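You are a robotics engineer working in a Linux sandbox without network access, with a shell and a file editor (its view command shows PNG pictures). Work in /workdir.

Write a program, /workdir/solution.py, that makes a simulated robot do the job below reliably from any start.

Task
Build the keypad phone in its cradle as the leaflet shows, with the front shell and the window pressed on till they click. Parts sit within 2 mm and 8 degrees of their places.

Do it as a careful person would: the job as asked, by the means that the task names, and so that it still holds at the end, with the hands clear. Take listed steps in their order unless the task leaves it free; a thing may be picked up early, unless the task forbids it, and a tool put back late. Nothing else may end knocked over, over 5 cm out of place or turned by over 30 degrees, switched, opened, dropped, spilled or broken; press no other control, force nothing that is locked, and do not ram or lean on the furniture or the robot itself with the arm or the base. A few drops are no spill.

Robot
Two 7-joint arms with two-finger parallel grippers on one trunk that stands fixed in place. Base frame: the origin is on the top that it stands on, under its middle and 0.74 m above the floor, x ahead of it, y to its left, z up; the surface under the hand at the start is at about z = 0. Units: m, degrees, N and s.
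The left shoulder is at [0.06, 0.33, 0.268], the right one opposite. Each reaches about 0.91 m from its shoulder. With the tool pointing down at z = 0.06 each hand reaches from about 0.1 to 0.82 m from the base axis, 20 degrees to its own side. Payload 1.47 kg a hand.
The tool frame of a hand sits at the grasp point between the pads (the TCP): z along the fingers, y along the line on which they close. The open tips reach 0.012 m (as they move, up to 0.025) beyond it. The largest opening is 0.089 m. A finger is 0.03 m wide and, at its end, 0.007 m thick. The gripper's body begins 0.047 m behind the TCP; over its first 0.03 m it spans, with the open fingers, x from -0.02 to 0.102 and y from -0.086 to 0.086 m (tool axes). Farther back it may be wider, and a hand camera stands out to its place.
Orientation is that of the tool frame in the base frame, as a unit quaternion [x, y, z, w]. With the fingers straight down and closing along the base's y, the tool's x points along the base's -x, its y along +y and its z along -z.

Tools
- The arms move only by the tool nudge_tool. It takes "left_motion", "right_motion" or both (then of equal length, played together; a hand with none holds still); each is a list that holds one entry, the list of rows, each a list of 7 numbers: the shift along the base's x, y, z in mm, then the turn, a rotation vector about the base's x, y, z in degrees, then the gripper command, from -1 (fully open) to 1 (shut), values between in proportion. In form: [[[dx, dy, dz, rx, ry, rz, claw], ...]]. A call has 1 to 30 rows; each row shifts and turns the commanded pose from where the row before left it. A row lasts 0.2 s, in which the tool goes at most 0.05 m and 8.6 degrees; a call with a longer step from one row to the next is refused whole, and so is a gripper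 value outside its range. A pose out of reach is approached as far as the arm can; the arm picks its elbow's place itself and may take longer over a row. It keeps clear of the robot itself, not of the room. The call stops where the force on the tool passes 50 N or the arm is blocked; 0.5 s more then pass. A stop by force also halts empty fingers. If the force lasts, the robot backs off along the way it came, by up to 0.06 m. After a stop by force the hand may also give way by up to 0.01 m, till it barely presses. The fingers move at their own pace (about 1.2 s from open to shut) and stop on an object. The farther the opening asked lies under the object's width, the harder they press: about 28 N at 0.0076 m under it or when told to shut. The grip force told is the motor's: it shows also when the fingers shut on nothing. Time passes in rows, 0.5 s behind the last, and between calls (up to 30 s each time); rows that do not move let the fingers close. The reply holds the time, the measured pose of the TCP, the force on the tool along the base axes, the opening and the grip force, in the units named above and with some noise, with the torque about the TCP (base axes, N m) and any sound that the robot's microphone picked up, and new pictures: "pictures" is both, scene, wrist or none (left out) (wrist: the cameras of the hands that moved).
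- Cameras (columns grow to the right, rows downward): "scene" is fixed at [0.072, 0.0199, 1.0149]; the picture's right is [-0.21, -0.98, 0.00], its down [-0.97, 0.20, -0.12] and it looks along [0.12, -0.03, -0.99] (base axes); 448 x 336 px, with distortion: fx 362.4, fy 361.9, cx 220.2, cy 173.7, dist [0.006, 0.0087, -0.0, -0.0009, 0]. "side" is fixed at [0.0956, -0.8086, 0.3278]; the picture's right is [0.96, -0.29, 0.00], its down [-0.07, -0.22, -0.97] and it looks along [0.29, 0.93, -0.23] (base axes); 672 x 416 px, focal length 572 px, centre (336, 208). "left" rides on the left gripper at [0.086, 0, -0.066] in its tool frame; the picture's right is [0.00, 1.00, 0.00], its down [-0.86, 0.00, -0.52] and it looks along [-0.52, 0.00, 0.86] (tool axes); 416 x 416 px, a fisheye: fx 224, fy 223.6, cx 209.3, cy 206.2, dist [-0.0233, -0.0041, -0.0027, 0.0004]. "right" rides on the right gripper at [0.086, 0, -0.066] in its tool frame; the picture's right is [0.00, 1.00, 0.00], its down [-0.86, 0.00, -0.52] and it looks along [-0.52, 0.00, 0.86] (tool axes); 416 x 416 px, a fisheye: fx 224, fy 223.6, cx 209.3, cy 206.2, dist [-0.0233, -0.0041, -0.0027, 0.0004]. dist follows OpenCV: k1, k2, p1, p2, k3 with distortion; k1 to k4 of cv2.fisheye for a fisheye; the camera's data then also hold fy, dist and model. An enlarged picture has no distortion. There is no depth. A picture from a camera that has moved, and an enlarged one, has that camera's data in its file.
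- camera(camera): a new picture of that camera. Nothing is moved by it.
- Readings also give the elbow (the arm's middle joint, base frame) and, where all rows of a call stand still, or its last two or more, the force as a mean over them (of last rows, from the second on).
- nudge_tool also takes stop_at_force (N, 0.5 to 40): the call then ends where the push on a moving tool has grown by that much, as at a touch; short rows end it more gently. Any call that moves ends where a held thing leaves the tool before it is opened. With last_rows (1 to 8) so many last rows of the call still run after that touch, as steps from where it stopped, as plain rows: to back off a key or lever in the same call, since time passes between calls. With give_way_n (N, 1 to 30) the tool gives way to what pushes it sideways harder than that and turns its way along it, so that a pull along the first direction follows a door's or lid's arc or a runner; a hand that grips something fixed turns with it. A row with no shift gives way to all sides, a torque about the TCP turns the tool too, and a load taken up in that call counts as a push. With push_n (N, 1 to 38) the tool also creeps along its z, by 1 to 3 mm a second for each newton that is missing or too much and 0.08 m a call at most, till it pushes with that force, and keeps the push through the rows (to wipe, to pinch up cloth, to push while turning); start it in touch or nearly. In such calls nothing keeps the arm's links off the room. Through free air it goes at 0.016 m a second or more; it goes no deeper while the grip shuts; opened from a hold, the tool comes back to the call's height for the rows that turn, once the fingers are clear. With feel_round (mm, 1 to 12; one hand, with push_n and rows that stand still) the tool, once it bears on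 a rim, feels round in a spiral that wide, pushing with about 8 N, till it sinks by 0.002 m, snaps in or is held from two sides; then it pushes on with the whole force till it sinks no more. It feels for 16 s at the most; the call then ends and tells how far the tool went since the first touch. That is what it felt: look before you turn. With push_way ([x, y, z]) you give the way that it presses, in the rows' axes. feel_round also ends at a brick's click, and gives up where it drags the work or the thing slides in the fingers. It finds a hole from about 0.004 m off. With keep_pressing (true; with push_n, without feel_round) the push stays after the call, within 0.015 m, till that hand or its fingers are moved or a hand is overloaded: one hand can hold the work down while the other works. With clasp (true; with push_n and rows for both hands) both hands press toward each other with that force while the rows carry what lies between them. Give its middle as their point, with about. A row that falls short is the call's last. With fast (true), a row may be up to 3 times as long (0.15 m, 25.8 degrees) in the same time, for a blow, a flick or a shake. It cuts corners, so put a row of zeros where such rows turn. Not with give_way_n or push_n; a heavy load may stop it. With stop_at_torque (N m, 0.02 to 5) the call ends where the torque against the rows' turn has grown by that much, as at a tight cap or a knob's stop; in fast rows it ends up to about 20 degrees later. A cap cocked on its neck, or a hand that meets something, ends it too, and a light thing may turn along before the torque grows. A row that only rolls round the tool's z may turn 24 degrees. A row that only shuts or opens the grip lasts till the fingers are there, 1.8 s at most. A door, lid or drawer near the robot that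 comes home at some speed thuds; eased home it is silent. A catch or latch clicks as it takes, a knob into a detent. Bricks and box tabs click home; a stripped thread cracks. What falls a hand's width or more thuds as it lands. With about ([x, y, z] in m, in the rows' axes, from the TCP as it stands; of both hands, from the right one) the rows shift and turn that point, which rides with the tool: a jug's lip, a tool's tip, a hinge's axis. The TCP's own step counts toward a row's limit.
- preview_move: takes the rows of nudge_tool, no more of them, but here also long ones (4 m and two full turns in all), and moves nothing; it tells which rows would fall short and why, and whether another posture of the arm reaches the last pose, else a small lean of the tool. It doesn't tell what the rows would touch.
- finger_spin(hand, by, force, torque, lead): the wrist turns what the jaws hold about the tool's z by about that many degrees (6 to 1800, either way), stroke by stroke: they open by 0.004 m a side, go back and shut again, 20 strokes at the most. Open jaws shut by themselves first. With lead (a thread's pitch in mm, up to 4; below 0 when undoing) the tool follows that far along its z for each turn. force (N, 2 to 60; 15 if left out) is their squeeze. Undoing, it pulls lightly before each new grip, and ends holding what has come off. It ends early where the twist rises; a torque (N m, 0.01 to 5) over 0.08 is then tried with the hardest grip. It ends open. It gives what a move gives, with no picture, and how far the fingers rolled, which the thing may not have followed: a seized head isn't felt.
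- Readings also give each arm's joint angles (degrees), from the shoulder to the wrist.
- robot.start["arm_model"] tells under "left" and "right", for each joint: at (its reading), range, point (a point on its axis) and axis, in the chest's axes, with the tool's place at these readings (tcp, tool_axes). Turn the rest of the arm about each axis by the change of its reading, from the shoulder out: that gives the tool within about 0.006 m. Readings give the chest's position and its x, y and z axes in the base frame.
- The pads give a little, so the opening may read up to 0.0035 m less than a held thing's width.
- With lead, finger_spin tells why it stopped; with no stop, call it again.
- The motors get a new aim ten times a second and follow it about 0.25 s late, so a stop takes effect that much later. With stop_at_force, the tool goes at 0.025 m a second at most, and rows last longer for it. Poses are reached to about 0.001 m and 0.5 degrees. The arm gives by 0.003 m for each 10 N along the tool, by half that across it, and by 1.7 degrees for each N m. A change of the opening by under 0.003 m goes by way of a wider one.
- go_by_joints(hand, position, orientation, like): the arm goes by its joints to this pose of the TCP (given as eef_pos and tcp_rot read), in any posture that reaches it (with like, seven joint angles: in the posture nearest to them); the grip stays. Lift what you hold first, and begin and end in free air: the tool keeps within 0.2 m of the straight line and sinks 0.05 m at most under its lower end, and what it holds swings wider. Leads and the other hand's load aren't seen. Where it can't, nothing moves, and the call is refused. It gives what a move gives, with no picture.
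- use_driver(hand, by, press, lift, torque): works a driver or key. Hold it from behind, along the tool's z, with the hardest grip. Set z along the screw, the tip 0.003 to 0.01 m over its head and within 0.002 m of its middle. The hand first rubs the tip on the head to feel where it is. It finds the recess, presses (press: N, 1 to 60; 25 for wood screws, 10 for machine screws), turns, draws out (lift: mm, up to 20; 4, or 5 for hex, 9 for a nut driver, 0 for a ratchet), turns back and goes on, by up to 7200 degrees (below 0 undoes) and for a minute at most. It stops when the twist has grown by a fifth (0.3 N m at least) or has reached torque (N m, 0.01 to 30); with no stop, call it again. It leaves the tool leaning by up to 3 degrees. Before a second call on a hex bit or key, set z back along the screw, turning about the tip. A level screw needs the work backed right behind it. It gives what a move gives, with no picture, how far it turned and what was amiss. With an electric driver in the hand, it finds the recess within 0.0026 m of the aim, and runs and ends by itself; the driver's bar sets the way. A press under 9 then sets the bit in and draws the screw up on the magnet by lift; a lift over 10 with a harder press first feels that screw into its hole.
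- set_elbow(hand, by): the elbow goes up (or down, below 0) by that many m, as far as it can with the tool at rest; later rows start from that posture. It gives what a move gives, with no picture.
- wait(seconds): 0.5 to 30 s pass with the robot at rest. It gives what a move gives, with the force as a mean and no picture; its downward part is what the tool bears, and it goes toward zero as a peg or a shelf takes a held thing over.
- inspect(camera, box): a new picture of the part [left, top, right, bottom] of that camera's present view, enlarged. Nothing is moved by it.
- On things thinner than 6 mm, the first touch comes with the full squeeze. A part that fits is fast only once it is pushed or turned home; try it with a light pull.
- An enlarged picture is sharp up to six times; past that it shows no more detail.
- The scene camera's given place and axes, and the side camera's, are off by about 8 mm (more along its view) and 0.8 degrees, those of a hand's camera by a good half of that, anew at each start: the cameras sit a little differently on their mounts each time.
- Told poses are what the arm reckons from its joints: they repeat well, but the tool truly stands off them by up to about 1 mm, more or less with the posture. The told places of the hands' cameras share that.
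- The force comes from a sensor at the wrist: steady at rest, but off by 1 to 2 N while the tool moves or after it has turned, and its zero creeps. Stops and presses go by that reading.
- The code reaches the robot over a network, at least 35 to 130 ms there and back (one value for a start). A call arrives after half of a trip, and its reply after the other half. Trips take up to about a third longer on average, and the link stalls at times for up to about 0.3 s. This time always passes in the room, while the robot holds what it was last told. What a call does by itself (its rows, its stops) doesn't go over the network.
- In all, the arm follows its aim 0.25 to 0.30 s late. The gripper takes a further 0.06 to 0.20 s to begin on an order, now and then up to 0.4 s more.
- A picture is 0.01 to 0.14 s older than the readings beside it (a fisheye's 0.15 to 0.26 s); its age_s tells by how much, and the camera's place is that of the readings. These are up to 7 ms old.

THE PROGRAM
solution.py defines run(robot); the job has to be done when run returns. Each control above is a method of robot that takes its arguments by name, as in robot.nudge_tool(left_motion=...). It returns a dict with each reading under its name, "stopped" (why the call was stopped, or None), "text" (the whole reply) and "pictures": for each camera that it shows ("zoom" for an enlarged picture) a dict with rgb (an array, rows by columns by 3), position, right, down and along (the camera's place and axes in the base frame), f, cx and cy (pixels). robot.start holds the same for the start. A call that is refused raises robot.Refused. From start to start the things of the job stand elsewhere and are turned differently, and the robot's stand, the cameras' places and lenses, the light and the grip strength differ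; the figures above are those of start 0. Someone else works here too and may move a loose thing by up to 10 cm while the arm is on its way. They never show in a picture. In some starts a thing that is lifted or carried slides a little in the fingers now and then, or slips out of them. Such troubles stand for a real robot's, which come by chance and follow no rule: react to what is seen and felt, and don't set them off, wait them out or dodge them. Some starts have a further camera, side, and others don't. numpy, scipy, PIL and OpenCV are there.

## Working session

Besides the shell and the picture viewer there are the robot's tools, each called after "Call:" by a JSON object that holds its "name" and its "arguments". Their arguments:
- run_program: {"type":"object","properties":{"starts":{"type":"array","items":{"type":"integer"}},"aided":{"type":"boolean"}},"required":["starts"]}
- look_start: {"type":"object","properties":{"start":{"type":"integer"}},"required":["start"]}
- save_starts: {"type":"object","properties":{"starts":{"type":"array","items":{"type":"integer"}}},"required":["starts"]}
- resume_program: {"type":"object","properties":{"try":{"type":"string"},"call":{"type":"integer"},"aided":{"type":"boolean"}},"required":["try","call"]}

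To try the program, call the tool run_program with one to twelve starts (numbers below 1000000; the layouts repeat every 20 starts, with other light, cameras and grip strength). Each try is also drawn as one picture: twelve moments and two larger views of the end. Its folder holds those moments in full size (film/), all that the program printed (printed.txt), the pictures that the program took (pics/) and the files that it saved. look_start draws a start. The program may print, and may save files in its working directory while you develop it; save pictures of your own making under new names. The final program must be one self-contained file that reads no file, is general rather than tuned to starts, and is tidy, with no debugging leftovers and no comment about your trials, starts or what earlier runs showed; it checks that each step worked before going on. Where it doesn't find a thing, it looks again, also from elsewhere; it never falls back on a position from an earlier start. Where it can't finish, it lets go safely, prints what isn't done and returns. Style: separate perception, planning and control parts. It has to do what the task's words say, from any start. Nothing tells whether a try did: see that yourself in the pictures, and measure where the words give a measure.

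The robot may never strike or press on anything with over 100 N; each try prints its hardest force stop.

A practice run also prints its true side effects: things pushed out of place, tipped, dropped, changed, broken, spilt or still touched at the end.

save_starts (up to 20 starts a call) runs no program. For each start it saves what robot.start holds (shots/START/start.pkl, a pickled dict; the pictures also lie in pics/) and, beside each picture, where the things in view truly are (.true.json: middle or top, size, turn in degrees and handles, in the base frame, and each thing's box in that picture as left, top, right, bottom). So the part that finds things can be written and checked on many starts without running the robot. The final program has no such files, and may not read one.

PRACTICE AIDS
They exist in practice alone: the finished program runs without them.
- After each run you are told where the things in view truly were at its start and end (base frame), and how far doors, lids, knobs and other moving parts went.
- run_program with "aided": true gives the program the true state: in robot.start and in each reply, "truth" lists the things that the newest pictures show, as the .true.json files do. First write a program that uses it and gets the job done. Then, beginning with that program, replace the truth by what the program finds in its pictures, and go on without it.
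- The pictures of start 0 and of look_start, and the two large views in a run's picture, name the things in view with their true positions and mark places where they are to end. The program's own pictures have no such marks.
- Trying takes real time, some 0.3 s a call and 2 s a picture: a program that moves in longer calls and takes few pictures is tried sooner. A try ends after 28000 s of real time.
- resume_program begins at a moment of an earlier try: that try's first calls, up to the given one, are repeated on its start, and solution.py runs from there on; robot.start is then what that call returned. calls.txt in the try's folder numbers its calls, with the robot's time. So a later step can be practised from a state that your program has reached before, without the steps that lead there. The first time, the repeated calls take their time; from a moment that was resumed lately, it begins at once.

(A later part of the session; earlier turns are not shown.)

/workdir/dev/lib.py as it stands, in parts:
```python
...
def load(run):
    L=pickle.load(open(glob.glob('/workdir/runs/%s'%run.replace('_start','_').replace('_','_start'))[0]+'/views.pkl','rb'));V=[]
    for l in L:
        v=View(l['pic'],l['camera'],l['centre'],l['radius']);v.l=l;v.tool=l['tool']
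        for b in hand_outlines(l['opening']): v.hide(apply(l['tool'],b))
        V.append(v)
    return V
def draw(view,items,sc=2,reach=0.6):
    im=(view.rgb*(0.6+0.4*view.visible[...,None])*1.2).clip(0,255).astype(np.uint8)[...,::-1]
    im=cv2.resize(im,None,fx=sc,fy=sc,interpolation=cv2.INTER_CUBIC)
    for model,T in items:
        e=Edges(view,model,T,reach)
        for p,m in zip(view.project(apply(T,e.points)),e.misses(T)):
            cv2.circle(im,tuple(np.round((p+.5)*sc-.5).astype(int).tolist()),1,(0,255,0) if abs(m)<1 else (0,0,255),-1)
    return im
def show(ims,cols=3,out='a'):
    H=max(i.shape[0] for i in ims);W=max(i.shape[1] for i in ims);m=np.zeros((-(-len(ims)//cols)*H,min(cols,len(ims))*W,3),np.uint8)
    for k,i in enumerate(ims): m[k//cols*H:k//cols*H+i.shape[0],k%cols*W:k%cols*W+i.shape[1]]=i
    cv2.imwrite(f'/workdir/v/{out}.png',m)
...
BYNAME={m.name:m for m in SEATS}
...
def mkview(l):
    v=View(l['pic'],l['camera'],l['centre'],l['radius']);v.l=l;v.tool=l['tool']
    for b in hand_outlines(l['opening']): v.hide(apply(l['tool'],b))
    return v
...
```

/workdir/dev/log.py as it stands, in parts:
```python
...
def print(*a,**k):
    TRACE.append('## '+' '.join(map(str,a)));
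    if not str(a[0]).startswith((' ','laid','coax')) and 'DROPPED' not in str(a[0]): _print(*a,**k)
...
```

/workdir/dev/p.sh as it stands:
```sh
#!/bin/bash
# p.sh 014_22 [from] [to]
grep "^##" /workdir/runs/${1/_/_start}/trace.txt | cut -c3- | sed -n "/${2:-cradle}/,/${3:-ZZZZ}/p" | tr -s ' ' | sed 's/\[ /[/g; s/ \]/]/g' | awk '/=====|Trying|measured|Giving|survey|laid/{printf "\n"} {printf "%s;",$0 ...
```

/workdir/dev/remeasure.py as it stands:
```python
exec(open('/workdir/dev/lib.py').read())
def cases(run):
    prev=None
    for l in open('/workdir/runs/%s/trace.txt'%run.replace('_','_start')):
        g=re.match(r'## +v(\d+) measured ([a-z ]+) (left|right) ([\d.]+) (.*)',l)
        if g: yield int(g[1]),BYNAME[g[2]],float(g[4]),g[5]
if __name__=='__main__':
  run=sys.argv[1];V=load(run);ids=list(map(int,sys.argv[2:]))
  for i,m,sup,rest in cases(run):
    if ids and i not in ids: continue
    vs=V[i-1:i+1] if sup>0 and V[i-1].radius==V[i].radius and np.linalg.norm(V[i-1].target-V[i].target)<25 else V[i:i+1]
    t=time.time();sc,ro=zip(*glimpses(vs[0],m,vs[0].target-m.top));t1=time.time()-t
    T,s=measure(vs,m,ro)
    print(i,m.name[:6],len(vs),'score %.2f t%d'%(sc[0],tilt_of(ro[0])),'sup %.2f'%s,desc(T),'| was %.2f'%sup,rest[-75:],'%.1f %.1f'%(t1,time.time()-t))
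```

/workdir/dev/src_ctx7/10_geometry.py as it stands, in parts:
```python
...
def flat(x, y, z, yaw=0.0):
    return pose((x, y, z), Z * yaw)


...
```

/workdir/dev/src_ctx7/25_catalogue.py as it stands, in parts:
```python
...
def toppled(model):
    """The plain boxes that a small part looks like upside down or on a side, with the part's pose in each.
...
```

Call:
{"name": "run_program", "arguments": {"starts": [22,24,33,39,65,67,70,71,75,76,77,78], "aided": true}}

```text
start 22: the program ran to its end; ended at 803 s after 581 calls; force stops 0; side effects: none; picture: runs/026_start22/film.png
truly, at the start (base frame, m): antenna block middle [0.212, 0.087, 0.003], turned 8.0 degrees; loudspeaker middle [0.415, 0.213, 0.003], turned 120.0 degrees; camera module middle [0.311, 0.231, 0.003], turned -140.0 degrees; vibration motor middle [0.348, 0.01, 0.003], turned -134.0 degrees; grey battery middle [0.219, 0.152, 0.003], turned 95.0 degrees; main board middle [0.292, 0.37, 0.013], turned -78.0 degrees; key mat middle [0.258, -0.193, 0.015], turned -65.0 degrees; small display middle [0.222, -0.116, 0.014], turned -65.0 degrees; earpiece middle [0.233, 0.04, 0.002], turned 60.0 degrees; front shell middle [0.355, -0.105, 0.011], turned -65.0 degrees; display window middle [0.282, -0.094, 0.013], turned -65.0 degrees; leaflet middle [0.559, 0.106, 0.133], turned -85.0 degrees; parts board middle [0.297, -0.131, 0.006], turned -65.0 degrees; back shell middle [0.293, 0.12, 0.018], turned -90.0 degrees; parts board middle [0.245, 0.36, 0.006], turned -78.0 degrees; connector bracket middle [0.365, -0.349, 0.007], turned -90.0 degrees
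truly, at the end (base frame, m): antenna block middle [0.293, 0.17, 0.016], turned -90.0 degrees; loudspeaker middle [0.293, 0.096, 0.016], turned 88.0 degrees; vibration motor middle [0.286, 0.076, 0.016], turned -90.0 degrees; grey battery middle [0.293, 0.135, 0.016], turned -90.0 degrees; main board middle [0.293, 0.12, 0.021], turned -90.0 degrees; key mat middle [0.294, 0.145, 0.024], turned -90.0 degrees; small display middle [0.294, 0.098, 0.023], turned -90.0 degrees; earpiece middle [0.293, 0.072, 0.023], turned -90.0 degrees; front shell middle [0.293, 0.12, 0.022], turned -90.0 degrees; display window middle [0.293, 0.098, 0.028], turned 90.0 degrees
The phone is built.
real 1565

start 24: the program ran to its end; ended at 969 s after 700 calls; force stops 0; side effects: none; picture: runs/026_start24/film.png
truly, at the start (base frame, m): antenna block middle [0.061, 0.129, 0.003], turned 145.0 degrees; loudspeaker middle [0.2, 0.303, 0.003], turned -45.0 degrees; camera module middle [0.213, 0.193, 0.003], turned 42.0 degrees; vibration motor middle [0.249, 0.349, 0.003], turned -50.0 degrees; grey battery middle [0.331, 0.245, 0.008], turned 98.0 degrees; main board middle [0.432, 0.241, 0.013], turned -91.0 degrees; key mat middle [0.294, -0.24, 0.015], turned -100.0 degrees; small display middle [0.309, -0.156, 0.014], turned -100.0 degrees; front shell middle [0.424, -0.223, 0.011], turned -100.0 degrees; display window middle [0.371, -0.172, 0.013], turned -100.0 degrees; parts board middle [0.384, 0.242, 0.006], turned -91.0 degrees; parts board middle [0.362, -0.211, 0.006], turned -100.0 degrees; leaflet middle [0.593, 0.01, 0.133], turned -91.0 degrees; back shell middle [0.293, 0.02, 0.018], turned -90.0 degrees; connector bracket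 middle [0.365, -0.449, 0.007], turned -90.0 degrees
truly, at the end (base frame, m): antenna block middle [0.293, 0.069, 0.016], turned -90.0 degrees; loudspeaker middle [0.293, -0.004, 0.016], turned -90.0 degrees; camera module middle [0.301, -0.025, 0.016], turned 180.0 degrees; vibration motor middle [0.286, -0.024, 0.016], turned 89.0 degrees; grey battery middle [0.293, 0.035, 0.016], turned -90.0 degrees; main board middle [0.293, 0.02, 0.021], turned -90.0 degrees; key mat middle [0.293, 0.045, 0.024], turned -90.0 degrees; small display middle [0.293, -0.001, 0.023], turned -90.0 degrees; front shell middle [0.293, 0.02, 0.022], turned -91.0 degrees; display window middle [0.293, -0.002, 0.028], turned 89.0 degrees
Trying again: the key mat slipped out of the fingers.
Trying again: the key mat does not sit in its seat.
Trying again: the key mat does not sit in its seat.
Trying again: the key mat does not sit in its seat.
The phone is built.
real 1821

start 33: the program ran to its end; ended at 668 s after 373 calls; force stops 0; side effects: none; picture: runs/026_start33/film.png
truly, at the start (base frame, m): antenna block middle [0.19, 0.337, 0.003], turned -53.0 degrees; loudspeaker middle [0.148, -0.034, 0.003], turned 173.0 degrees; camera module middle [0.156, 0.253, 0.003], turned 77.0 degrees; vibration motor middle [0.377, -0.025, 0.003], turned -18.0 degrees; grey battery middle [0.43, 0.306, 0.008], turned 42.0 degrees; main board middle [0.406, 0.225, 0.013], turned -95.0 degrees; key mat middle [0.247, -0.222, 0.015], turned -107.0 degrees; small display middle [0.271, -0.14, 0.014], turned -107.0 degrees; earpiece middle [0.094, -0.139, 0.002], turned 166.0 degrees; front shell middle [0.378, -0.219, 0.011], turned -107.0 degrees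; display window middle [0.331, -0.163, 0.013], turned -107.0 degrees; back shell middle [0.293, 0.02, 0.018], turned -90.0 degrees; parts board middle [0.359, 0.229, 0.006], turned -95.0 degrees; leaflet middle [0.609, 0.084, 0.133], turned -97.0 degrees; parts board middle [0.318, -0.201, 0.006], turned -107.0 degrees
truly, at the end (base frame, m): antenna block middle [0.135, 0.362, 0.003], turned 29.0 degrees; loudspeaker middle [0.293, -0.003, 0.016], turned -91.0 degrees; camera module middle [0.301, -0.023, 0.016], turned 90.0 degrees; vibration motor middle [0.286, -0.024, 0.016], turned 90.0 degrees; grey battery middle [0.43, 0.306, 0.008], turned 42.0 degrees; main board middle [0.406, 0.225, 0.013], turned -95.0 degrees; key mat middle [0.247, -0.222, 0.015], turned -107.0 degrees; small display middle [0.271, -0.14, 0.014], turned -107.0 degrees; earpiece middle [0.094, -0.139, 0.002], turned 166.0 degrees; front shell middle [0.378, -0.219, 0.011], turned -107.0 degrees; display window middle [0.331, -0.163, 0.013], turned -107.0 degrees
Trying again: the antenna block is not where it was expected.
Trying again: the fingers cannot get at the antenna block.
Trying again: the fingers cannot get at the antenna block.
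Trying again: the fingers cannot get at the antenna block.
Trying again: the fingers cannot get at the antenna block.
Trying again: the fingers cannot get at the antenna block.
Trying again: the fingers cannot get at the antenna block.
Trying again: the fingers cannot get at the antenna block.
Trying again: the fingers cannot get at the antenna block.
Trying again: the fingers cannot get at the antenna block.
Trying again: the fingers cannot get at the antenna block.
Trying again: the fingers cannot get at the antenna block.
Trying again: the fingers cannot get at the antenna block.
Trying again: the fingers cannot get at the antenna block.
Giving up: the antenna block would not go in.
Not done: antenna block, battery, main board, earpiece, display, key mat, front shell, display window.
real 1482

start 39: the program ran to its end; ended at 952 s after 634 calls; force stops 0; side effects: none; picture: runs/026_start39/film.png
truly, at the start (base frame, m): antenna block middle [0.346, 0.228, 0.008], turned 135.0 degrees; loudspeaker middle [0.136, 0.24, 0.003], turned 21.0 degrees; camera module middle [0.446, 0.079, 0.003], turned -9.0 degrees; vibration motor middle [0.426, 0.009, 0.003], turned -141.0 degrees; grey battery middle [0.38, 0.027, 0.003], turned 92.0 degrees; main board middle [0.404, 0.233, 0.013], turned -97.0 degrees; key mat middle [0.289, -0.277, 0.015], turned -65.0 degrees; small display middle [0.253, -0.2, 0.014], turned -65.0 degrees; earpiece middle [0.313, -0.067, 0.002], turned -72.0 degrees; front shell middle [0.386, -0.189, 0.011], turned -65.0 degrees; display window middle [0.313, -0.178, 0.013], turned -65.0 degrees; leaflet middle [0.597, 0.018, 0.133], turned -96.0 degrees; parts board middle [0.328, -0.215, 0.006], turned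 -65.0 degrees; parts board middle [0.356, 0.239, 0.006], turned -97.0 degrees; back shell middle [0.293, 0.02, 0.018], turned -90.0 degrees; connector bracket middle [0.365, -0.449, 0.007], turned -90.0 degrees
truly, at the end (base frame, m): antenna block middle [0.293, 0.069, 0.016], turned -90.0 degrees; loudspeaker middle [0.293, -0.003, 0.016], turned -90.0 degrees; camera module middle [0.301, -0.024, 0.016], turned 180.0 degrees; vibration motor middle [0.286, -0.024, 0.016], turned 90.0 degrees; grey battery middle [0.293, 0.035, 0.016], turned -90.0 degrees; main board middle [0.293, 0.02, 0.021], turned -90.0 degrees; key mat middle [0.293, 0.045, 0.024], turned -90.0 degrees; small display middle [0.294, -0.001, 0.023], turned -91.0 degrees; earpiece middle [0.294, -0.029, 0.023], turned -91.0 degrees; front shell middle [0.293, 0.02, 0.022], turned -90.0 degrees; display window middle [0.293, -0.002, 0.028], turned 90.0 degrees
Trying again: the fingers did not meet the vibration motor.
The phone is built.
real 1815

start 65: the program ran to its end; ended at 865 s after 595 calls; force stops 0; side effects: none; picture: runs/026_start65/film.png
truly, at the start (base frame, m): antenna block middle [0.252, 0.237, 0.008], turned 3.0 degrees; loudspeaker middle [0.298, 0.182, 0.007], turned -154.0 degrees; camera module middle [0.195, 0.271, 0.008], turned -169.0 degrees; vibration motor middle [0.143, 0.05, 0.003], turned 168.0 degrees; grey battery middle [0.379, -0.018, 0.003], turned -160.0 degrees; main board middle [0.316, 0.287, 0.013], turned -64.0 degrees; key mat middle [0.304, -0.297, 0.015], turned -58.0 degrees; small display middle [0.259, -0.225, 0.014], turned -58.0 degrees; earpiece middle [0.153, 0.021, 0.002], turned -67.0 degrees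; front shell middle [0.389, -0.197, 0.011], turned -58.0 degrees; display window middle [0.316, -0.195, 0.013], turned -58.0 degrees; parts board middle [0.335, -0.23, 0.006], turned -58.0 degrees; leaflet middle [0.611, -0.035, 0.133], turned -83.0 degrees; parts board middle [0.272, 0.266, 0.006], turned -64.0 degrees; back shell middle [0.293, 0.02, 0.018], turned -90.0 degrees; connector bracket middle [0.365, -0.449, 0.007], turned -90.0 degrees
truly, at the end (base frame, m): antenna block middle [0.294, 0.069, 0.016], turned -91.0 degrees; loudspeaker middle [0.293, -0.004, 0.016], turned 90.0 degrees; camera module middle [0.301, -0.024, 0.016], turned -91.0 degrees; vibration motor middle [0.286, -0.024, 0.016], turned -91.0 degrees; grey battery middle [0.293, 0.035, 0.016], turned -90.0 degrees; main board middle [0.294, 0.02, 0.021], turned -90.0 degrees; key mat middle [0.293, 0.045, 0.024], turned -90.0 degrees; small display middle [0.294, -0.001, 0.023], turned -90.0 degrees; earpiece middle [0.294, -0.028, 0.023], turned 90.0 degrees; front shell middle [0.293, 0.02, 0.022], turned -90.0 degrees; display window middle [0.293, -0.002, 0.028], turned 90.0 degrees
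The phone is built.
real 1612

start 67: the program ran to its end; ended at 904 s after 611 calls; force stops 0; side effects: none; picture: runs/026_start67/film.png
truly, at the start (base frame, m): antenna block middle [0.108, 0.02, 0.003], turned 41.0 degrees; loudspeaker middle [0.337, 0.207, 0.008], turned 124.0 degrees; camera module middle [0.333, 0.309, 0.003], turned 33.0 degrees; vibration motor middle [0.135, 0.198, 0.003], turned 31.0 degrees; grey battery middle [0.377, -0.082, 0.003], turned 136.0 degrees; main board middle [0.348, 0.14, 0.013], turned -91.0 degrees; key mat middle [0.25, -0.391, 0.015], turned -65.0 degrees; small display middle [0.214, -0.314, 0.014], turned -65.0 degrees; earpiece middle [0.174, -0.059, 0.002], turned -46.0 degrees; front shell middle [0.346, -0.303, 0.011], turned -65.0 degrees; display window middle [0.274, -0.292, 0.013], turned -65.0 degrees; connector bracket middle [0.315, -0.549, 0.007], turned -90.0 degrees; leaflet middle [0.559, -0.121, 0.133], turned -89.0 degrees; new battery middle [0.315, -0.617, 0.014], turned -90.0 degrees; parts board middle [0.3, 0.141, 0.006], turned -91.0 degrees; parts board middle [0.289, -0.329, 0.006], turned -65.0 degrees
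truly, at the end (base frame, m): antenna block middle [0.243, -0.031, 0.016], turned -90.0 degrees; loudspeaker middle [0.243, -0.104, 0.016], turned 90.0 degrees; camera module middle [0.251, -0.124, 0.016], turned 179.0 degrees; vibration motor middle [0.236, -0.124, 0.016], turned -90.0 degrees; grey battery middle [0.243, -0.065, 0.016], turned -90.0 degrees; main board middle [0.243, -0.08, 0.021], turned -90.0 degrees; key mat middle [0.244, -0.055, 0.024], turned -90.0 degrees; small display middle [0.243, -0.102, 0.023], turned -90.0 degrees; earpiece middle [0.244, -0.129, 0.023], turned 90.0 degrees; front shell middle [0.243, -0.08, 0.022], turned -90.0 degrees; display window middle [0.243, -0.102, 0.028], turned 89.0 degrees
The phone is built.
real 1683

start 70: the program ran to its end; ended at 1192 s after 841 calls; force stops 0; side effects: none; picture: runs/026_start70/film.png
truly, at the start (base frame, m): antenna block middle [0.461, 0.199, 0.003], turned 1.0 degrees; loudspeaker middle [0.112, 0.098, 0.003], turned -54.0 degrees; grey battery middle [0.149, 0.223, 0.003], turned 131.0 degrees; main board middle [0.381, 0.212, 0.013], turned -82.0 degrees; key mat middle [0.13, -0.188, 0.015], turned -105.0 degrees; small display middle [0.151, -0.106, 0.014], turned -105.0 degrees; earpiece middle [0.297, -0.342, 0.002], turned 126.0 degrees; front shell middle [0.261, -0.181, 0.011], turned -105.0 degrees; display window middle [0.212, -0.127, 0.013], turned -105.0 degrees; leaflet middle [0.6, 0.114, 0.133], turned -93.0 degrees; parts board middle [0.334, 0.206, 0.006], turned -82.0 degrees; back shell middle [0.293, 0.02, 0.018], turned -90.0 degrees; parts board middle [0.2, -0.165, 0.006], turned -105.0 degrees; connector bracket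 middle [0.365, -0.449, 0.007], turned -90.0 degrees
truly, at the end (base frame, m): antenna block middle [0.293, 0.069, 0.016], turned -90.0 degrees; loudspeaker middle [0.293, -0.004, 0.016], turned 90.0 degrees; grey battery middle [0.293, 0.035, 0.016], turned -90.0 degrees; main board middle [0.293, 0.02, 0.021], turned -90.0 degrees; key mat middle [0.294, 0.045, 0.024], turned -90.0 degrees; small display middle [0.293, -0.001, 0.023], turned -90.0 degrees; earpiece middle [0.293, -0.029, 0.023], turned -90.0 degrees; front shell middle [0.293, 0.02, 0.022], turned -90.0 degrees; display window middle [0.293, -0.002, 0.028], turned 89.0 degrees
Trying again: the display slipped out of the fingers.
Trying again: the display window slipped out of the fingers.
Trying again: the display window slipped out of the fingers.
Trying again: the fingers did not get hold of the display window.
Trying again: the fingers did not get hold of the display window.
Trying again: the display window slipped out of the fingers.
The phone is built.
real 2030

start 71: the program ran to its end; ended at 939 s after 653 calls; force stops 0; side effects: none; picture: runs/026_start71/film.png
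truly, at the start (base frame, m): antenna block middle [0.099, 0.022, 0.003], turned -28.0 degrees; loudspeaker middle [0.12, 0.082, 0.003], turned 147.0 degrees; camera module middle [0.188, -0.121, 0.003], turned -64.0 degrees; vibration motor middle [0.294, 0.101, 0.008], turned -151.0 degrees; grey battery middle [0.353, -0.068, 0.003], turned 171.0 degrees; main board middle [0.325, 0.171, 0.013], turned -67.0 degrees; key mat middle [0.224, -0.352, 0.015], turned -89.0 degrees; small display middle [0.222, -0.267, 0.014], turned -89.0 degrees; earpiece middle [0.102, -0.197, 0.002], turned 117.0 degrees; front shell middle [0.355, -0.286, 0.011], turned 95.0 degrees; display window middle [0.286, -0.27, 0.013], turned -89.0 degrees; leaflet middle [0.526, -0.104, 0.133], turned -93.0 degrees; back shell middle [0.243, -0.08, 0.018], turned -90.0 degrees; connector bracket middle [0.315, -0.549, 0.007], turned -90.0 degrees; new battery middle [0.315, -0.616, 0.014], turned -90.0 degrees; parts board middle [0.285, -0.31, 0.006], turned -89.0 degrees
truly, at the end (base frame, m): antenna block middle [0.243, -0.031, 0.016], turned -90.0 degrees; camera module middle [0.251, -0.123, 0.016], turned -90.0 degrees; vibration motor middle [0.236, -0.124, 0.016], turned 90.0 degrees; grey battery middle [0.243, -0.065, 0.016], turned -90.0 degrees; main board middle [0.243, -0.08, 0.021], turned -90.0 degrees; key mat middle [0.243, -0.055, 0.024], turned -90.0 degrees; small display middle [0.243, -0.101, 0.023], turned -90.0 degrees; earpiece middle [0.243, -0.128, 0.023], turned -91.0 degrees; front shell middle [0.243, -0.08, 0.022], turned -90.0 degrees; display window middle [0.243, -0.102, 0.028], turned 90.0 degrees
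Trying again: the fingers did not meet the back shell where it was seen.
The phone is built.
real 1778

start 75: the program ran to its end; ended at 851 s after 610 calls; force stops 0; side effects: none; picture: runs/026_start75/film.png
truly, at the start (base frame, m): loudspeaker middle [0.35, 0.169, 0.008], turned -45.0 degrees; vibration motor middle [0.407, 0.167, 0.008], turned -111.0 degrees; grey battery middle [0.124, 0.084, 0.003], turned 170.0 degrees; main board middle [0.373, 0.103, 0.013], turned -90.0 degrees; key mat middle [0.249, -0.318, 0.015], turned -82.0 degrees; small display middle [0.237, -0.234, 0.014], turned -82.0 degrees; earpiece middle [0.294, -0.428, 0.002], turned 60.0 degrees; front shell middle [0.367, -0.26, 0.011], turned -82.0 degrees; display window middle [0.301, -0.23, 0.013], turned -82.0 degrees; leaflet middle [0.545, -0.093, 0.133], turned -88.0 degrees; connector bracket middle [0.365, -0.549, 0.007], turned -90.0 degrees; parts board middle [0.325, 0.103, 0.006], turned -90.0 degrees; new battery middle [0.365, -0.616, 0.014], turned -90.0 degrees; parts board middle [0.323, -0.615, 0.006], turned -90.0 degrees; new screen middle [0.281, -0.615, 0.012], turned -90.0 degrees; back shell middle [0.293, -0.08, 0.018], turned -90.0 degrees
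truly, at the end (base frame, m): loudspeaker middle [0.293, -0.105, 0.016], turned -91.0 degrees; vibration motor middle [0.286, -0.124, 0.016], turned -90.0 degrees; grey battery middle [0.293, -0.065, 0.016], turned -90.0 degrees; main board middle [0.293, -0.08, 0.021], turned -90.0 degrees; key mat middle [0.293, -0.055, 0.024], turned -89.0 degrees; small display middle [0.293, -0.102, 0.023], turned -90.0 degrees; front shell middle [0.293, -0.08, 0.022], turned -90.0 degrees; display window middle [0.293, -0.102, 0.028], turned 89.0 degrees
Trying again: the front shell lies beside its seat.
Trying again: the fingers did not meet the front shell.
The phone is built.
real 1658

start 76: the program ran to its end; ended at 1492 s after 1052 calls; force stops 0; side effects: none; picture: runs/026_start76/film.png
truly, at the start (base frame, m): antenna block middle [0.176, 0.133, 0.003], turned -171.0 degrees; loudspeaker middle [0.299, 0.28, 0.003], turned -29.0 degrees; camera module middle [0.366, -0.153, 0.003], turned 17.0 degrees; grey battery middle [0.379, 0.008, 0.003], turned 9.0 degrees; main board middle [0.34, 0.17, 0.013], turned -86.0 degrees; key mat middle [0.176, -0.299, 0.015], turned -90.0 degrees; small display middle [0.176, -0.214, 0.014], turned -90.0 degrees; earpiece middle [0.409, -0.25, 0.002], turned -177.0 degrees; front shell middle [0.301, -0.259, 0.011], turned -90.0 degrees; display window middle [0.24, -0.219, 0.013], turned -90.0 degrees; leaflet middle [0.557, 0.001, 0.133], turned -84.0 degrees; connector bracket middle [0.315, -0.499, 0.007], turned -90.0 degrees; new battery middle [0.315, -0.566, 0.014], turned -90.0 degrees; parts board middle [0.273, -0.565, 0.006], turned -90.0 degrees; back shell middle [0.243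, -0.03, 0.018], turned -90.0 degrees; new screen middle [0.231, -0.565, 0.012], turned -90.0 degrees
truly, at the end (base frame, m): antenna block middle [0.243, 0.019, 0.016], turned 90.0 degrees; loudspeaker middle [0.243, -0.054, 0.016], turned 90.0 degrees; camera module middle [0.25, -0.074, 0.016], turned 180.0 degrees; grey battery middle [0.243, -0.015, 0.016], turned -90.0 degrees; main board middle [0.243, -0.03, 0.021], turned -90.0 degrees; key mat middle [0.242, -0.005, 0.024], turned -90.0 degrees; small display middle [0.243, -0.052, 0.023], turned -90.0 degrees; earpiece middle [0.243, -0.079, 0.023], turned 89.0 degrees; front shell middle [0.243, -0.03, 0.022], turned -91.0 degrees; display window middle [0.243, -0.052, 0.028], turned 89.0 degrees
Trying again: the vibration motor slipped out of the fingers.
Trying again: the key mat does not sit in its seat.
Trying again: the key mat does not sit in its seat.
Trying again: the key mat does not sit in its seat.
Trying again: the key mat does not sit in its seat.
Trying again: the key mat does not sit in its seat.
Trying again: the key mat does not sit in its seat.
Trying again: the key mat does not sit in its seat.
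Trying again: the key mat does not sit in its seat.
The phone is built.
real 2518

start 77: the program ran to its end; ended at 849 s after 618 calls; force stops 0; side effects: none; picture: runs/026_start77/film.png
truly, at the start (base frame, m): antenna block middle [0.169, 0.527, 0.003], turned -56.0 degrees; loudspeaker middle [0.426, 0.463, 0.007], turned -180.0 degrees; camera module middle [0.339, 0.396, 0.003], turned -89.0 degrees; vibration motor middle [0.227, 0.373, 0.003], turned -177.0 degrees; grey battery middle [0.363, 0.621, 0.006], turned 48.0 degrees; main board middle [0.385, 0.517, 0.013], turned -89.0 degrees; key mat middle [0.192, 0.046, 0.015], turned -65.0 degrees; small display middle [0.157, 0.123, 0.014], turned -65.0 degrees; front shell middle [0.29, 0.134, 0.011], turned -65.0 degrees; display window middle [0.217, 0.145, 0.013], turned -65.0 degrees; leaflet middle [0.582, 0.34, 0.133], turned -94.0 degrees; parts board middle [0.337, 0.516, 0.006], turned -89.0 degrees; parts board middle [0.232, 0.108, 0.006], turned -65.0 degrees; back shell middle [0.293, 0.32, 0.018], turned -90.0 degrees; connector bracket middle [0.365, -0.149, 0.007], turned -90.0 degrees; new battery middle [0.365, -0.217, 0.014], turned -90.0 degrees
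truly, at the end (base frame, m): antenna block middle [0.293, 0.369, 0.016], turned -90.0 degrees; loudspeaker middle [0.292, 0.296, 0.016], turned 90.0 degrees; vibration motor middle [0.285, 0.276, 0.016], turned 91.0 degrees; grey battery middle [0.293, 0.335, 0.016], turned -90.0 degrees; main board middle [0.293, 0.32, 0.021], turned -90.0 degrees; key mat middle [0.293, 0.345, 0.024], turned -90.0 degrees; small display middle [0.293, 0.299, 0.023], turned -90.0 degrees; front shell middle [0.293, 0.32, 0.022], turned -90.0 degrees; display window middle [0.293, 0.298, 0.028], turned 89.0 degrees
The phone is built.
real 1656

start 78: the program ran to its end; ended at 3505 s after 2643 calls; force stops 0; side effects: none; picture: runs/026_start78/film.png
truly, at the start (base frame, m): antenna block middle [0.304, 0.28, 0.008], turned -4.0 degrees; loudspeaker middle [0.221, 0.096, 0.003], turned 63.0 degrees; camera module middle [0.441, 0.197, 0.003], turned -123.0 degrees; vibration motor middle [0.371, 0.181, 0.003], turned 0.0 degrees; grey battery middle [0.377, -0.016, 0.003], turned -116.0 degrees; main board middle [0.278, 0.24, 0.013], turned -100.0 degrees; key mat middle [0.193, -0.26, 0.015], turned -88.0 degrees; small display middle [0.191, -0.175, 0.014], turned -88.0 degrees; earpiece middle [0.425, 0.001, 0.002], turned 27.0 degrees; front shell middle [0.317, -0.217, 0.011], turned -88.0 degrees; display window middle [0.255, -0.178, 0.013], turned -88.0 degrees; leaflet middle [0.58, 0.122, 0.133], turned -93.0 degrees; parts board middle [0.254, -0.218, 0.006], turned -88.0 degrees; back shell middle [0.293, 0.02, 0.018], turned -90.0 degrees; parts board middle [0.231, 0.249, 0.006], turned -100.0 degrees; connector bracket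 middle [0.365, -0.449, 0.007], turned -90.0 degrees
truly, at the end (base frame, m): loudspeaker middle [0.211, -0.05, 0.004], turned -91.0 degrees; vibration motor middle [0.204, -0.069, 0.004], turned 89.0 degrees; grey battery middle [0.376, -0.016, 0.003], turned -116.0 degrees; main board middle [0.285, 0.277, 0.013], turned -98.0 degrees; key mat middle [0.193, -0.26, 0.015], turned -88.0 degrees; small display middle [0.191, -0.175, 0.014], turned -88.0 degrees; front shell middle [0.317, -0.217, 0.011], turned -88.0 degrees; display window middle [0.255, -0.178, 0.013], turned -88.0 degrees
Trying again: the vibration motor slipped out of the fingers.
Trying again: the vibration motor slipped out of the fingers.
Trying again: the fingers did not get hold of the antenna block.
Trying again: the fingers did not get hold of the antenna block.
Trying again: something is in the fingers' way beside the antenna block.
Trying again: the antenna block is not where it was expected.
Trying again: the fingers did not meet the antenna block.
Trying again: the fingers did not get hold of the antenna block.
Trying again: the fingers did not get hold of the antenna block.
Trying again: the fingers did not get hold of the antenna block.
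Trying again: the fingers did not get hold of the antenna block.
Trying again: the fingers did not meet the antenna block.
Trying again: the fingers did not get hold of the antenna block.
Trying again: the fingers did not get hold of the antenna block.
Giving up: the antenna block would not go in.
Not done: antenna block, battery, main board, earpiece, display, key mat, front shell, display window.
real 5571
```

```bash
cd /workdir; W=480 dev/p.sh 026_78 "= vib" | grep -v "NONE near" | head -42
```

```text
 ===== vibration motor t=115 real 666;
 v46 measured vibration motor left 0.93 [371. 181.2 0.] y0.3 t0.0 TRUE 371,181,3 y0 t0; plan left cost 3.6 w6 bite 4.2 drop 1.8 off -12 tilt 0 0 ; touch -0.5; v47 confirm 0.82 [-0.3 0.3 0.5]; settle False 2 [-0. -0.1 0.]; grip 6.5 26N ; ! the vibration motor slipped out of the fingers;
 Trying again: the vibration motor slipped out of the fingers.;
 v60 measured vibration motor left 0.83 [303. 17.5 12.9] y35.7 t0.0 TRUE 303,18,16 y-144 t0; plan left cost 9.6 w6 bite 2.7 drop 0.3 off -12 tilt 0 0 ; touch 0.1; v61 confirm 0.85 [0.7 0.8 0.4]; settle False 1 [0.4 -0.1 0.1]; grip 6.5 26N ; ! the vibration motor slipped out of the fingers;
 Trying again: the vibration motor slipped out of the fingers.;
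 v74 measured vibration motor left 0.99 [231.9 -10.9 0.] y96.9 t0.0 TRUE 232,-11,3 y-83 t0; plan left cost 3.6 w6 bite 4.2 drop 1.8 off -12 tilt 0 0 ; touch -0.7; v75 confirm 0.99 [0. 0.7 -0.3]; settle False 1 [0. -0.4 0.2]; grip 6.5 26N ; v76 in hand 1.00 [0.4 0.1 0. -0. 0.2 0.1] TRUE 286,-23,40 y90 t1 exp [285.5 -24. 39.5]; v77 seat 0.66 [-0.1 0.6 0.]; settle False 1 [0.1 -0.1 -0.1]; v78 confirm 0.55 [0.2 -0.9 -0.4]; touch 0.1; v79 seat 0.72 [0.3 -0.6 0.]; v80 confirm 0.60 
 ===== camera module t=308 real 940;
 v82 measured camera module left 1.00 [440.2 196.2 0.] y57.0 t0.0 TRUE 441,197,3 y-123 t0; plan left cost 5.7 w9 bite 4.0 drop 3.4 off 9 tilt 8 270 ; touch -0.4; v83 confirm 1.00 [-0.1 0.3 -0.]; settle False 3 [0.7 -0.1 -0.]; grip 8.8 19N ; v84 in hand 1.00 [-0.9 0.1 0.1 0. -0. -0.1] TRUE 300,-24,39 y0 t1 exp [300. -24. 38.5]; v85 seat 0.77 [-0.5 0.1 0.]; settle False 3 [0.3 -0. -0.2]; v86 confirm 1.00 [-0.6 -0.3 -0.5]; touch -0.1; v87 seat 0.62 [0.1 -0.3 -0.1]; v88 confirm 1
 ===== loudspeaker t=371 real 1023;
 v90 measured loudspeaker left 0.89 [221. 96.2 0.] y63.2 t0.0 TRUE 221,96,3 y63 t0; plan left cost 2.3 w22 bite 4.2 drop 1.8 off -2 tilt 0 0 ; touch -0.2; v91 confirm 0.99 [0.1 0.2 0.]; settle False 1 [-0. 0. -0.3]; grip 22.1 26N ; v92 in hand 1.00 [-0. 0. 0. -0. 0.2 0.3] TRUE 293,-4,41 y-90 t0 exp [292.5 -4.1 40.7]; v93 seat 0.57 [0. -0.1 0.]; settle True 9 [0.1 0.3 0.1]; settle False 2 [0.3 -0.1 0.1]; v94 confirm 0.72 [0.3 0.1 0.3]; touch -0.1; v95 seat 0.59 [0.1 0.3 0.]; v
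 ===== antenna block t=437 real 1113;
 v263 measured antenna block left -0.85 [320. -31. 11.4] y179.9 t0.0 BOX[5. 22. 7.] TRUE 304,280,8 y-4 t0; plan left cost 17.7 w22 bite 2.8 drop 0.0 off -2 tilt 0 None ; v264 confirm 0.55 [-1.7 4.5 0.3]; feel False [0.5 -0.2 1.3]; ! the fingers did not get hold of the antenna block;
 Trying again: the fingers did not get hold of the antenna block.;
 v326 measured antenna block left -0.80 [318.5 66.5 11.4] y180.0 t0.0 BOX[5. 22. 7.] TRUE 304,280,8 y-4 t0; plan left cost 17.6 w22 bite 2.8 drop 0.0 off 0 tilt 0 None ; v327 confirm 0.62 [-0.5 -0.8 0.1]; feel True [0.3 -0.8 1.3]; ! the fingers did not get hold of the antenna block;
 Trying again: the fingers did not get hold of the antenna block.;
 v425 measured antenna block right -0.80 [293. 70. 13.9] y90.1 t0.0 BOX[7. 22. 5.] TRUE 304,280,8 y-4 t0; plan right cost 21.0 w7 bite 2.2 drop 0.0 off -0 tilt 0 None ; v426 confirm 0.90 [2.8 -0.3 0.2]; feel False [0.1 0. 0.3]; grip 4.4 26N ; feel True [-0.1 0.3 5.8];
 laid down antenna block;
 v458 measured antenna block right 0.33 -0.76 [210.5 24.3 0.] y89.9 t0.0 BOX[7. 22. 5.] TRUE 304,280,8 y-4 t0; plan right cost 0.0 w22 bite 4.6 drop 0.0 off -13 tilt 0 None 64.46232220802561; v459 confirm 0.69 [0.2 1.3 -0.2]; feel True [-0.4 0.6 4.1]; ! something is in the fingers' way beside the antenn;
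 Trying again: something is in the fingers' way beside the antenna block.;
 v578 measured antenna block right 0.23 -0.78 [318.7 64.3 16.4] y0.0 t0.0 BOX[5. 22. 7.] TRUE 304,280,8 y-4 t0; plan right cost 0.0 w22 bite 6.6 drop 0.0 off -12 tilt 0 None 60.0; ! the antenna block is not where it was expected;
 Trying again: the antenna block is not where it was expected.;
 v599 measured antenna block right -0.77 [372. 4.3 5.] y153.8 t0.0 BOX[7. 22. 5.] TRUE 304,280,8 y-4 t0; plan right cost 0.0 w22 bite 4.6 drop 0.0 off -13 tilt 0 None 64.46232220802561; ! the fingers did not meet the antenna block;
 Trying again: the fingers did not meet the antenna block.;
 v617 measured antenna block right -0.78 [372. 3.9 5.] y154.0 t0.0 BOX[7. 22. 5.] TRUE 304,280,8 y-4 t0; plan right cost 0.0 w22 bite 4.6 drop 0.0 off -13 tilt 0 None 64.46232220802561; v618 confirm 0.58 [-0.6 0. -0.7]; feel False [-0.1 0.3 1.3]; ! the fingers did not get hold of the antenna block;
 Trying again: the fingers did not get hold of the antenna block.;
 v754 measured antenna block right 0.28 -0.81 [268. -26. 16.4] y-0.2 t0.0 BOX[5. 22. 7.] TRUE 304,280,8 y-4 t0; plan right cost 0.0 w22 bite 4.1 drop 0.0 off -12 tilt 0 None 60.0; v755 confirm 0.68 [2.8 4. 0.3]; feel False [0.2 0.1 -0.]; ! the fingers did not get hold of the antenna block;
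 Trying again: the fingers did not get hold of the antenna block.;
 v860 measured antenna block right -0.81 [297.7 288.1 14.5] y79.7 t0.0 BOX[5. 22. 7.] TRUE 304,280,8 y-4 t0; plan right cost 0.0 w22 bite 6.6 drop 0.0 off -12 tilt 0 None 60.0; v861 confirm 0.51 [-1.1 0.8 0.3]; feel False [0. 0.1 -0.3]; ! the fingers did not get hold of the antenna block;
 Trying again: the fingers did not get hold of the antenna block.;
 v864 measured antenna block right -0.78 [296. 287.1 14.5] y81.3 t0.0 BOX[5. 22. 7.] TRUE 304,280,8 y-4 t0; plan right cost 0.0 w22 bite 6.6 drop 0.0 off -12 tilt 0 None 60.0; v865 confirm 0.59 [1.3 1.5 0.]; feel False [-0.2 0.3 0.1]; ! the fingers did not get hold of the antenna block;
 Trying again: the fingers did not get hold of the antenna block.;
 v868 measured antenna block right -0.80 [300. 286.4 14.5] y81.9 t0.0 BOX[5. 22. 7.] TRUE 304,280,8 y-4 t0; plan right cost 0.0 w22 bite 6.6 drop 0.0 off -12 tilt 0 None 60.0; ! the fingers did not meet the antenna block;
 Trying again: the fingers did not meet the antenna block.;
 v902 measured antenna block right -0.78 [279.9 190.8 5.] y80.4 t0.0 BOX[7. 22. 5.] TRUE 304,280,8 y-4 t0; plan NONE;
 v904 measured main board right 0.81 [283.9 238.7 12.] y-98.2 t0.0 TRUE 284,239,13 y-98 t0; plan right cost 10.0 w42 bite 4.2 drop 0.0 off -0 tilt 0 None ; v905 confirm 0.77 [-0.2 -0.6 -0.1]; feel False [0.4 0.1 0.6]; grip 42.2 26N ; feel True [0.5 0.4 6.8];
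 laid down main board;
 v1045 measured antenna block right 0.27 -0.77 [320.1 -26.5 12.4] y0.0 t0.0 BOX[5. 22. 7.] TRUE 304,280,8 y-5 t0; plan right cost 17.6 w22 bite 2.8 drop 0.0 off -0 tilt 0 None ; v1046 confirm 0.50 [-1.6 0.6 0.1]; feel False [0.3 0.2 0.4]; ! the fingers did not get hold of the antenna block;
 Trying again: the fingers did not get hold of the antenna block.;
 v1161 measured antenna block left -0.81 [324.6 67.5 11.4] y0.1 t0.0 BOX[7. 22. 5.] TRUE 304,280,8 y-5 t0; plan left cost 0.0 w22 bite 4.6 drop 0.0 off -13 tilt 0 None 64.46232220802561; v1162 confirm 0.88 [1.2 -1.5 0.3]; feel True [0.1 -0.2 1.3]; ! the fingers did not get hold of the antenna block;
 Trying again: the fingers did not get hold of the antenna block.; ! the antenna block would not go in;
 Giving up: the antenna block would not go in.; Not done: antenna block, battery, main board, earpiece, display, key mat, front shell, display window.;
```

View /workdir/runs/026_start78/film.png

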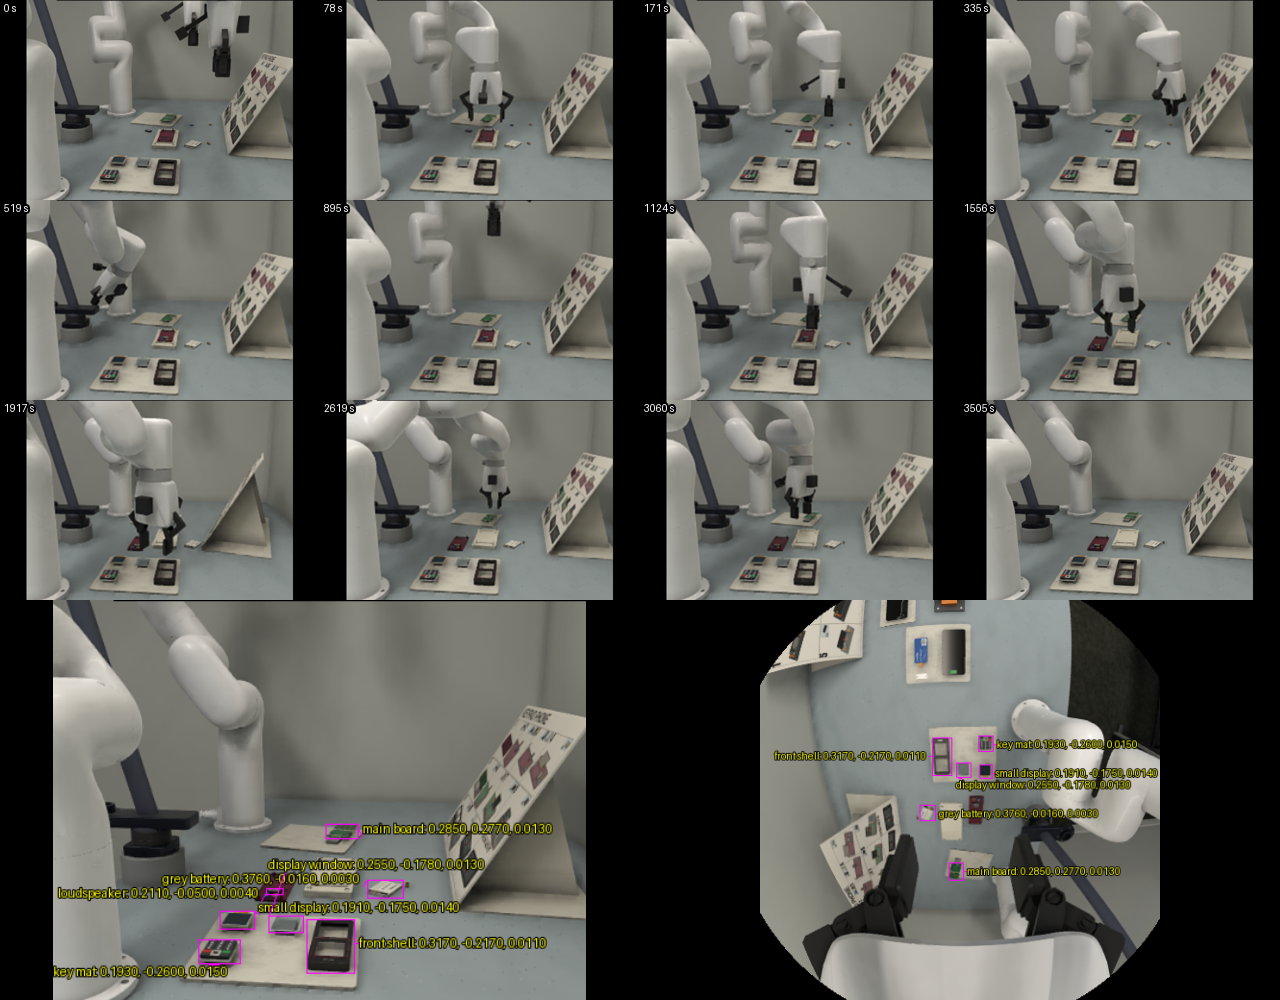

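```bash
cd /workdir && cat dev/mkcases.py dev/evalcases.py; python3 - <<'E'
import glob,re,collections,numpy as np
H=collections.defaultdict(list)
for d in sorted(glob.glob('/workdir/runs/01[89]_start*')+glob.glob('/workdir/runs/02[56]_start*')):
    try: lines=open(d+'/trace.txt').read().split('\n')
    except: continue
    for i,l in enumerate(lines):
        g=re.match(r'## +v\d+ measured ([a-z ]+) (left|right)',l)
        if g: name=g[1]
        g=re.match(r'## +plan .* w(\d+) ',l)
        if g: w=float(g[1])
        g=re.match(r'## +grip (\S+)',l)
        if g: H[name].append(round(float(g[1])-w,1))
for n,v in H.items(): print(n,len(v),sorted(v)[:6],sorted(v)[-6:])
E
```

```text
# collects all measure cases with truth into dev/cases.pkl
exec(open('/workdir/dev/remeasure.py').read().split('if __name__')[0])
import os
TN={'battery':'grey battery','display':'small display'}
C=pickle.load(open('/workdir/dev/cases.pkl','rb')) if os.path.exists('/workdir/dev/cases.pkl') else {}
for d in sys.argv[1:]:
    run=os.path.basename(d).replace('_start','_')
    if not os.path.exists(d+'/views.pkl'): continue
    L=pickle.load(open(d+'/views.pkl','rb'));nn=0;prev=-1
    for i,m,sup,rest in cases(run):
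        ids=[i]
        while ids[0]-1>prev and len(ids)<3 and L[ids[0]-1]['radius']==L[i]['radius'] and np.linalg.norm(L[ids[0]-1]['centre']-L[i]['centre'])<35: ids.insert(0,ids[0]-1)
        prev=i
        o=L[i]['truth'].get(TN.get(m.name,m.name))
        if o is None: continue
        there=np.linalg.norm(1000*np.array(o['centre'][:2])-L[ids[0]]['centre'][:2])<20
        if not there:
            nn+=1
            if nn>14: continue
        C[run,i]=dict(model=m.name,views=[{k:v for k,v in L[j].items() if k not in('truth','fits')} for j in ids],true=o,there=there,was=(sup,rest))
pickle.dump(C,open('/workdir/dev/cases.pkl','wb'));print(len(C),sum(c['there'] for c in C.values()))
# evalcases.py [filter words] [k/n]
exec(open('/workdir/dev/lib.py').read())
cv2.setNumThreads(1)
args=[a for a in sys.argv[1:] if '/' not in a and a!='-v'];k,n=next((map(int,a.split('/')) for a in sys.argv[1:] if '/' in a),(0,1))
_me=measure;SUP=[]
def measure(*a):
    r=_me(*a);SUP.append(r[1]);return r
_es=clearest
def clearest(*a):
    r=_es(*a)
    if a[3]==0: SUP.append(-r[0])
    return r
def judge(c):
    m=c['m'];V=[mkview(l) for l in c['views']][:2];near=V[0].target-m.top;SUP.clear()
    sc=[];r=None
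    for gl,rc in ((glimpses,recognise),(glimpses_toppled,recognise_toppled)):
        if r is None and (g:=gl(V[0],m,near)): sc.append(g[0][0]);r=rc(V,g)
    pass;o=c['true'];ok=not c['there'];d=''
    if r:
        b,T=r;P=T if b is m else T@toppled(m)[b];e=apply(P,m.top/2)-1000*np.array(o['centre'])
        ok=np.linalg.norm(e[:2])<2.5 and abs(e[2])<3 and abs(tilt_of(P)-o['tilt'])<max(5,70/m.radius) and (o['tilt']>60 or abs(wrap(yaw_of(P)-o['yaw'],m.symmetry))<4+o['tilt']/4)
        d=desc(T)+('' if b is m else ' BOX%s'%b.size)
    return ok,'%s %s n%d sc %s sup %s %s | %s y%d t%d %s'%(c['key'],m.name[:9],len(V),np.array(sc),np.array(SUP),d,np.round(1000*np.array(o['centre'])),o['yaw'],o['tilt'],'' if c['there'] else 'ABSENT')
if __name__=='__main__':
    N=B=0;t0=time.time()
    for i,c in enumerate(all_cases()):
        tag='%s:%d %s t%d %s'%(*c['key'],c['model'],c['true']['tilt'],('tilted' if c['true']['tilt']>2 else 'level')+(' toppled' if c['true']['tilt']>60 else '') if c['there'] else 'absent')
        if i%n!=k or not all(re.search(a,tag) for a in args): continue
        ok,line=judge(c);N+=1;B+=not ok
        if not ok or '-v' in sys.argv: print('  ' if ok else 'XX',line,flush=True)
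    print(N,'cases',B,'bad',round(time.time()-t0),'s')
vibration motor 52 [-0.3, -0.3, -0.2, -0.2, -0.2, -0.2] [0.5, 0.5, 0.5, 0.5, 0.5, 0.7]
camera module 48 [-0.4, -0.4, -0.4, -0.4, -0.3, -0.3] [0.0, 0.2, 0.2, 0.2, 0.2, 0.2]
loudspeaker 61 [-0.2, -0.1, -0.1, 0.0, 0.0, 0.0] [0.2, 0.2, 0.2, 0.2, 0.2, 1.9]
antenna block 52 [-2.6, -0.4, -0.3, -0.3, -0.3, -0.3] [0.1, 0.2, 0.2, 0.3, 0.3, 0.5]
battery 45 [-0.2, -0.2, -0.2, -0.2, -0.2, -0.2] [0.1, 0.1, 0.1, 0.1, 0.1, 0.1]
main board 39 [-0.9, -0.9, -0.2, -0.1, -0.1, 0.0] [0.2, 0.2, 0.2, 0.2, 0.2, 0.2]
earpiece 33 [-0.1, -0.1, -0.1, -0.1, -0.1, -0.1] [0.1, 0.1, 0.1, 0.1, 0.3, 0.4]
display 36 [-0.3, -0.3, -0.3, -0.3, -0.3, -0.3] [-0.1, -0.1, -0.1, -0.1, 0.0, 0.2]
key mat 32 [-0.4, -0.4, -0.2, -0.2, -0.2, -0.2] [0.3, 0.3, 0.3, 1.7, 1.7, 1.8]
front shell 28 [-0.3, -0.3, -0.3, -0.3, -0.3, -0.2] [0.1, 0.2, 0.3, 0.3, 0.3, 0.6]
display window 36 [-0.4, -0.3, -0.2, -0.1, -0.1, -0.1] [0.1, 0.1, 0.1, 0.1, 0.2, 0.2]
```

```bash
cd /workdir && cat > dev/m_box0.py <<'E'
exec(open('/workdir/dev/lib.py').read())
import os
out=[]
for d in sorted(glob.glob('/workdir/runs/02[5-9]_start*')):
    L=None
    for l in open(d+'/trace.txt'):
        g=re.match(r'## +v(\d+) measured ([a-z ]+) (left|right).*\[(.*)\] y(\S+) t(\S+) BOX\[(.*)\] TRUE (\S+) y(\S+) t(\S+)',l)
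        if g:
            L=L or pickle.load(open(d+'/views.pkl','rb'))
            i=int(g[1]);m=BYNAME[g[2]];size=np.array(g[7].split(),float);box=[b for b in toppled(m) if np.allclose(b.size,size,atol=.1)][0]
            if box.symmetry==360: i-=1
            p=np.array(g[4].split(),float);t=np.array(g[8].split(','),float)
            out.append(dict(run=d[-11:],i=i,name=m.name,size=size,p=p,yaw=float(g[5]),tilt=float(g[6]),true=np.linalg.norm(p[:2]-t[:2])<4 and float(g[10])>60,t=g[8],views=[{k:v for k,v in L[j].items() if k not in('truth','fits')} for j in(i-1,i)]))
pickle.dump(out,open('/workdir/dev/boxes.pkl','wb'));print(len(out),sum(o['true'] for o in out))
ims=[]
for o in out:
    if o['name']=='antenna block' or not o['true']:
        m=BYNAME[o['name']];box=[b for b in toppled(m) if np.allclose(b.size,o['size'],atol=.1)][0]
        im=cv2.resize(draw(mkview(o['views'][0]),[(box,flat(*o['p'],o['yaw']))],1),(260,260),interpolation=cv2.INTER_AREA);cv2.putText(im,'%s %d %s'%(o['run'][-2:],o['i'],o['true']),(3,14),0,.5,(0,255,255));ims.append(im)
show(ims,6)
E
python3 dev/m_box0.py
```

```text
60 39
```

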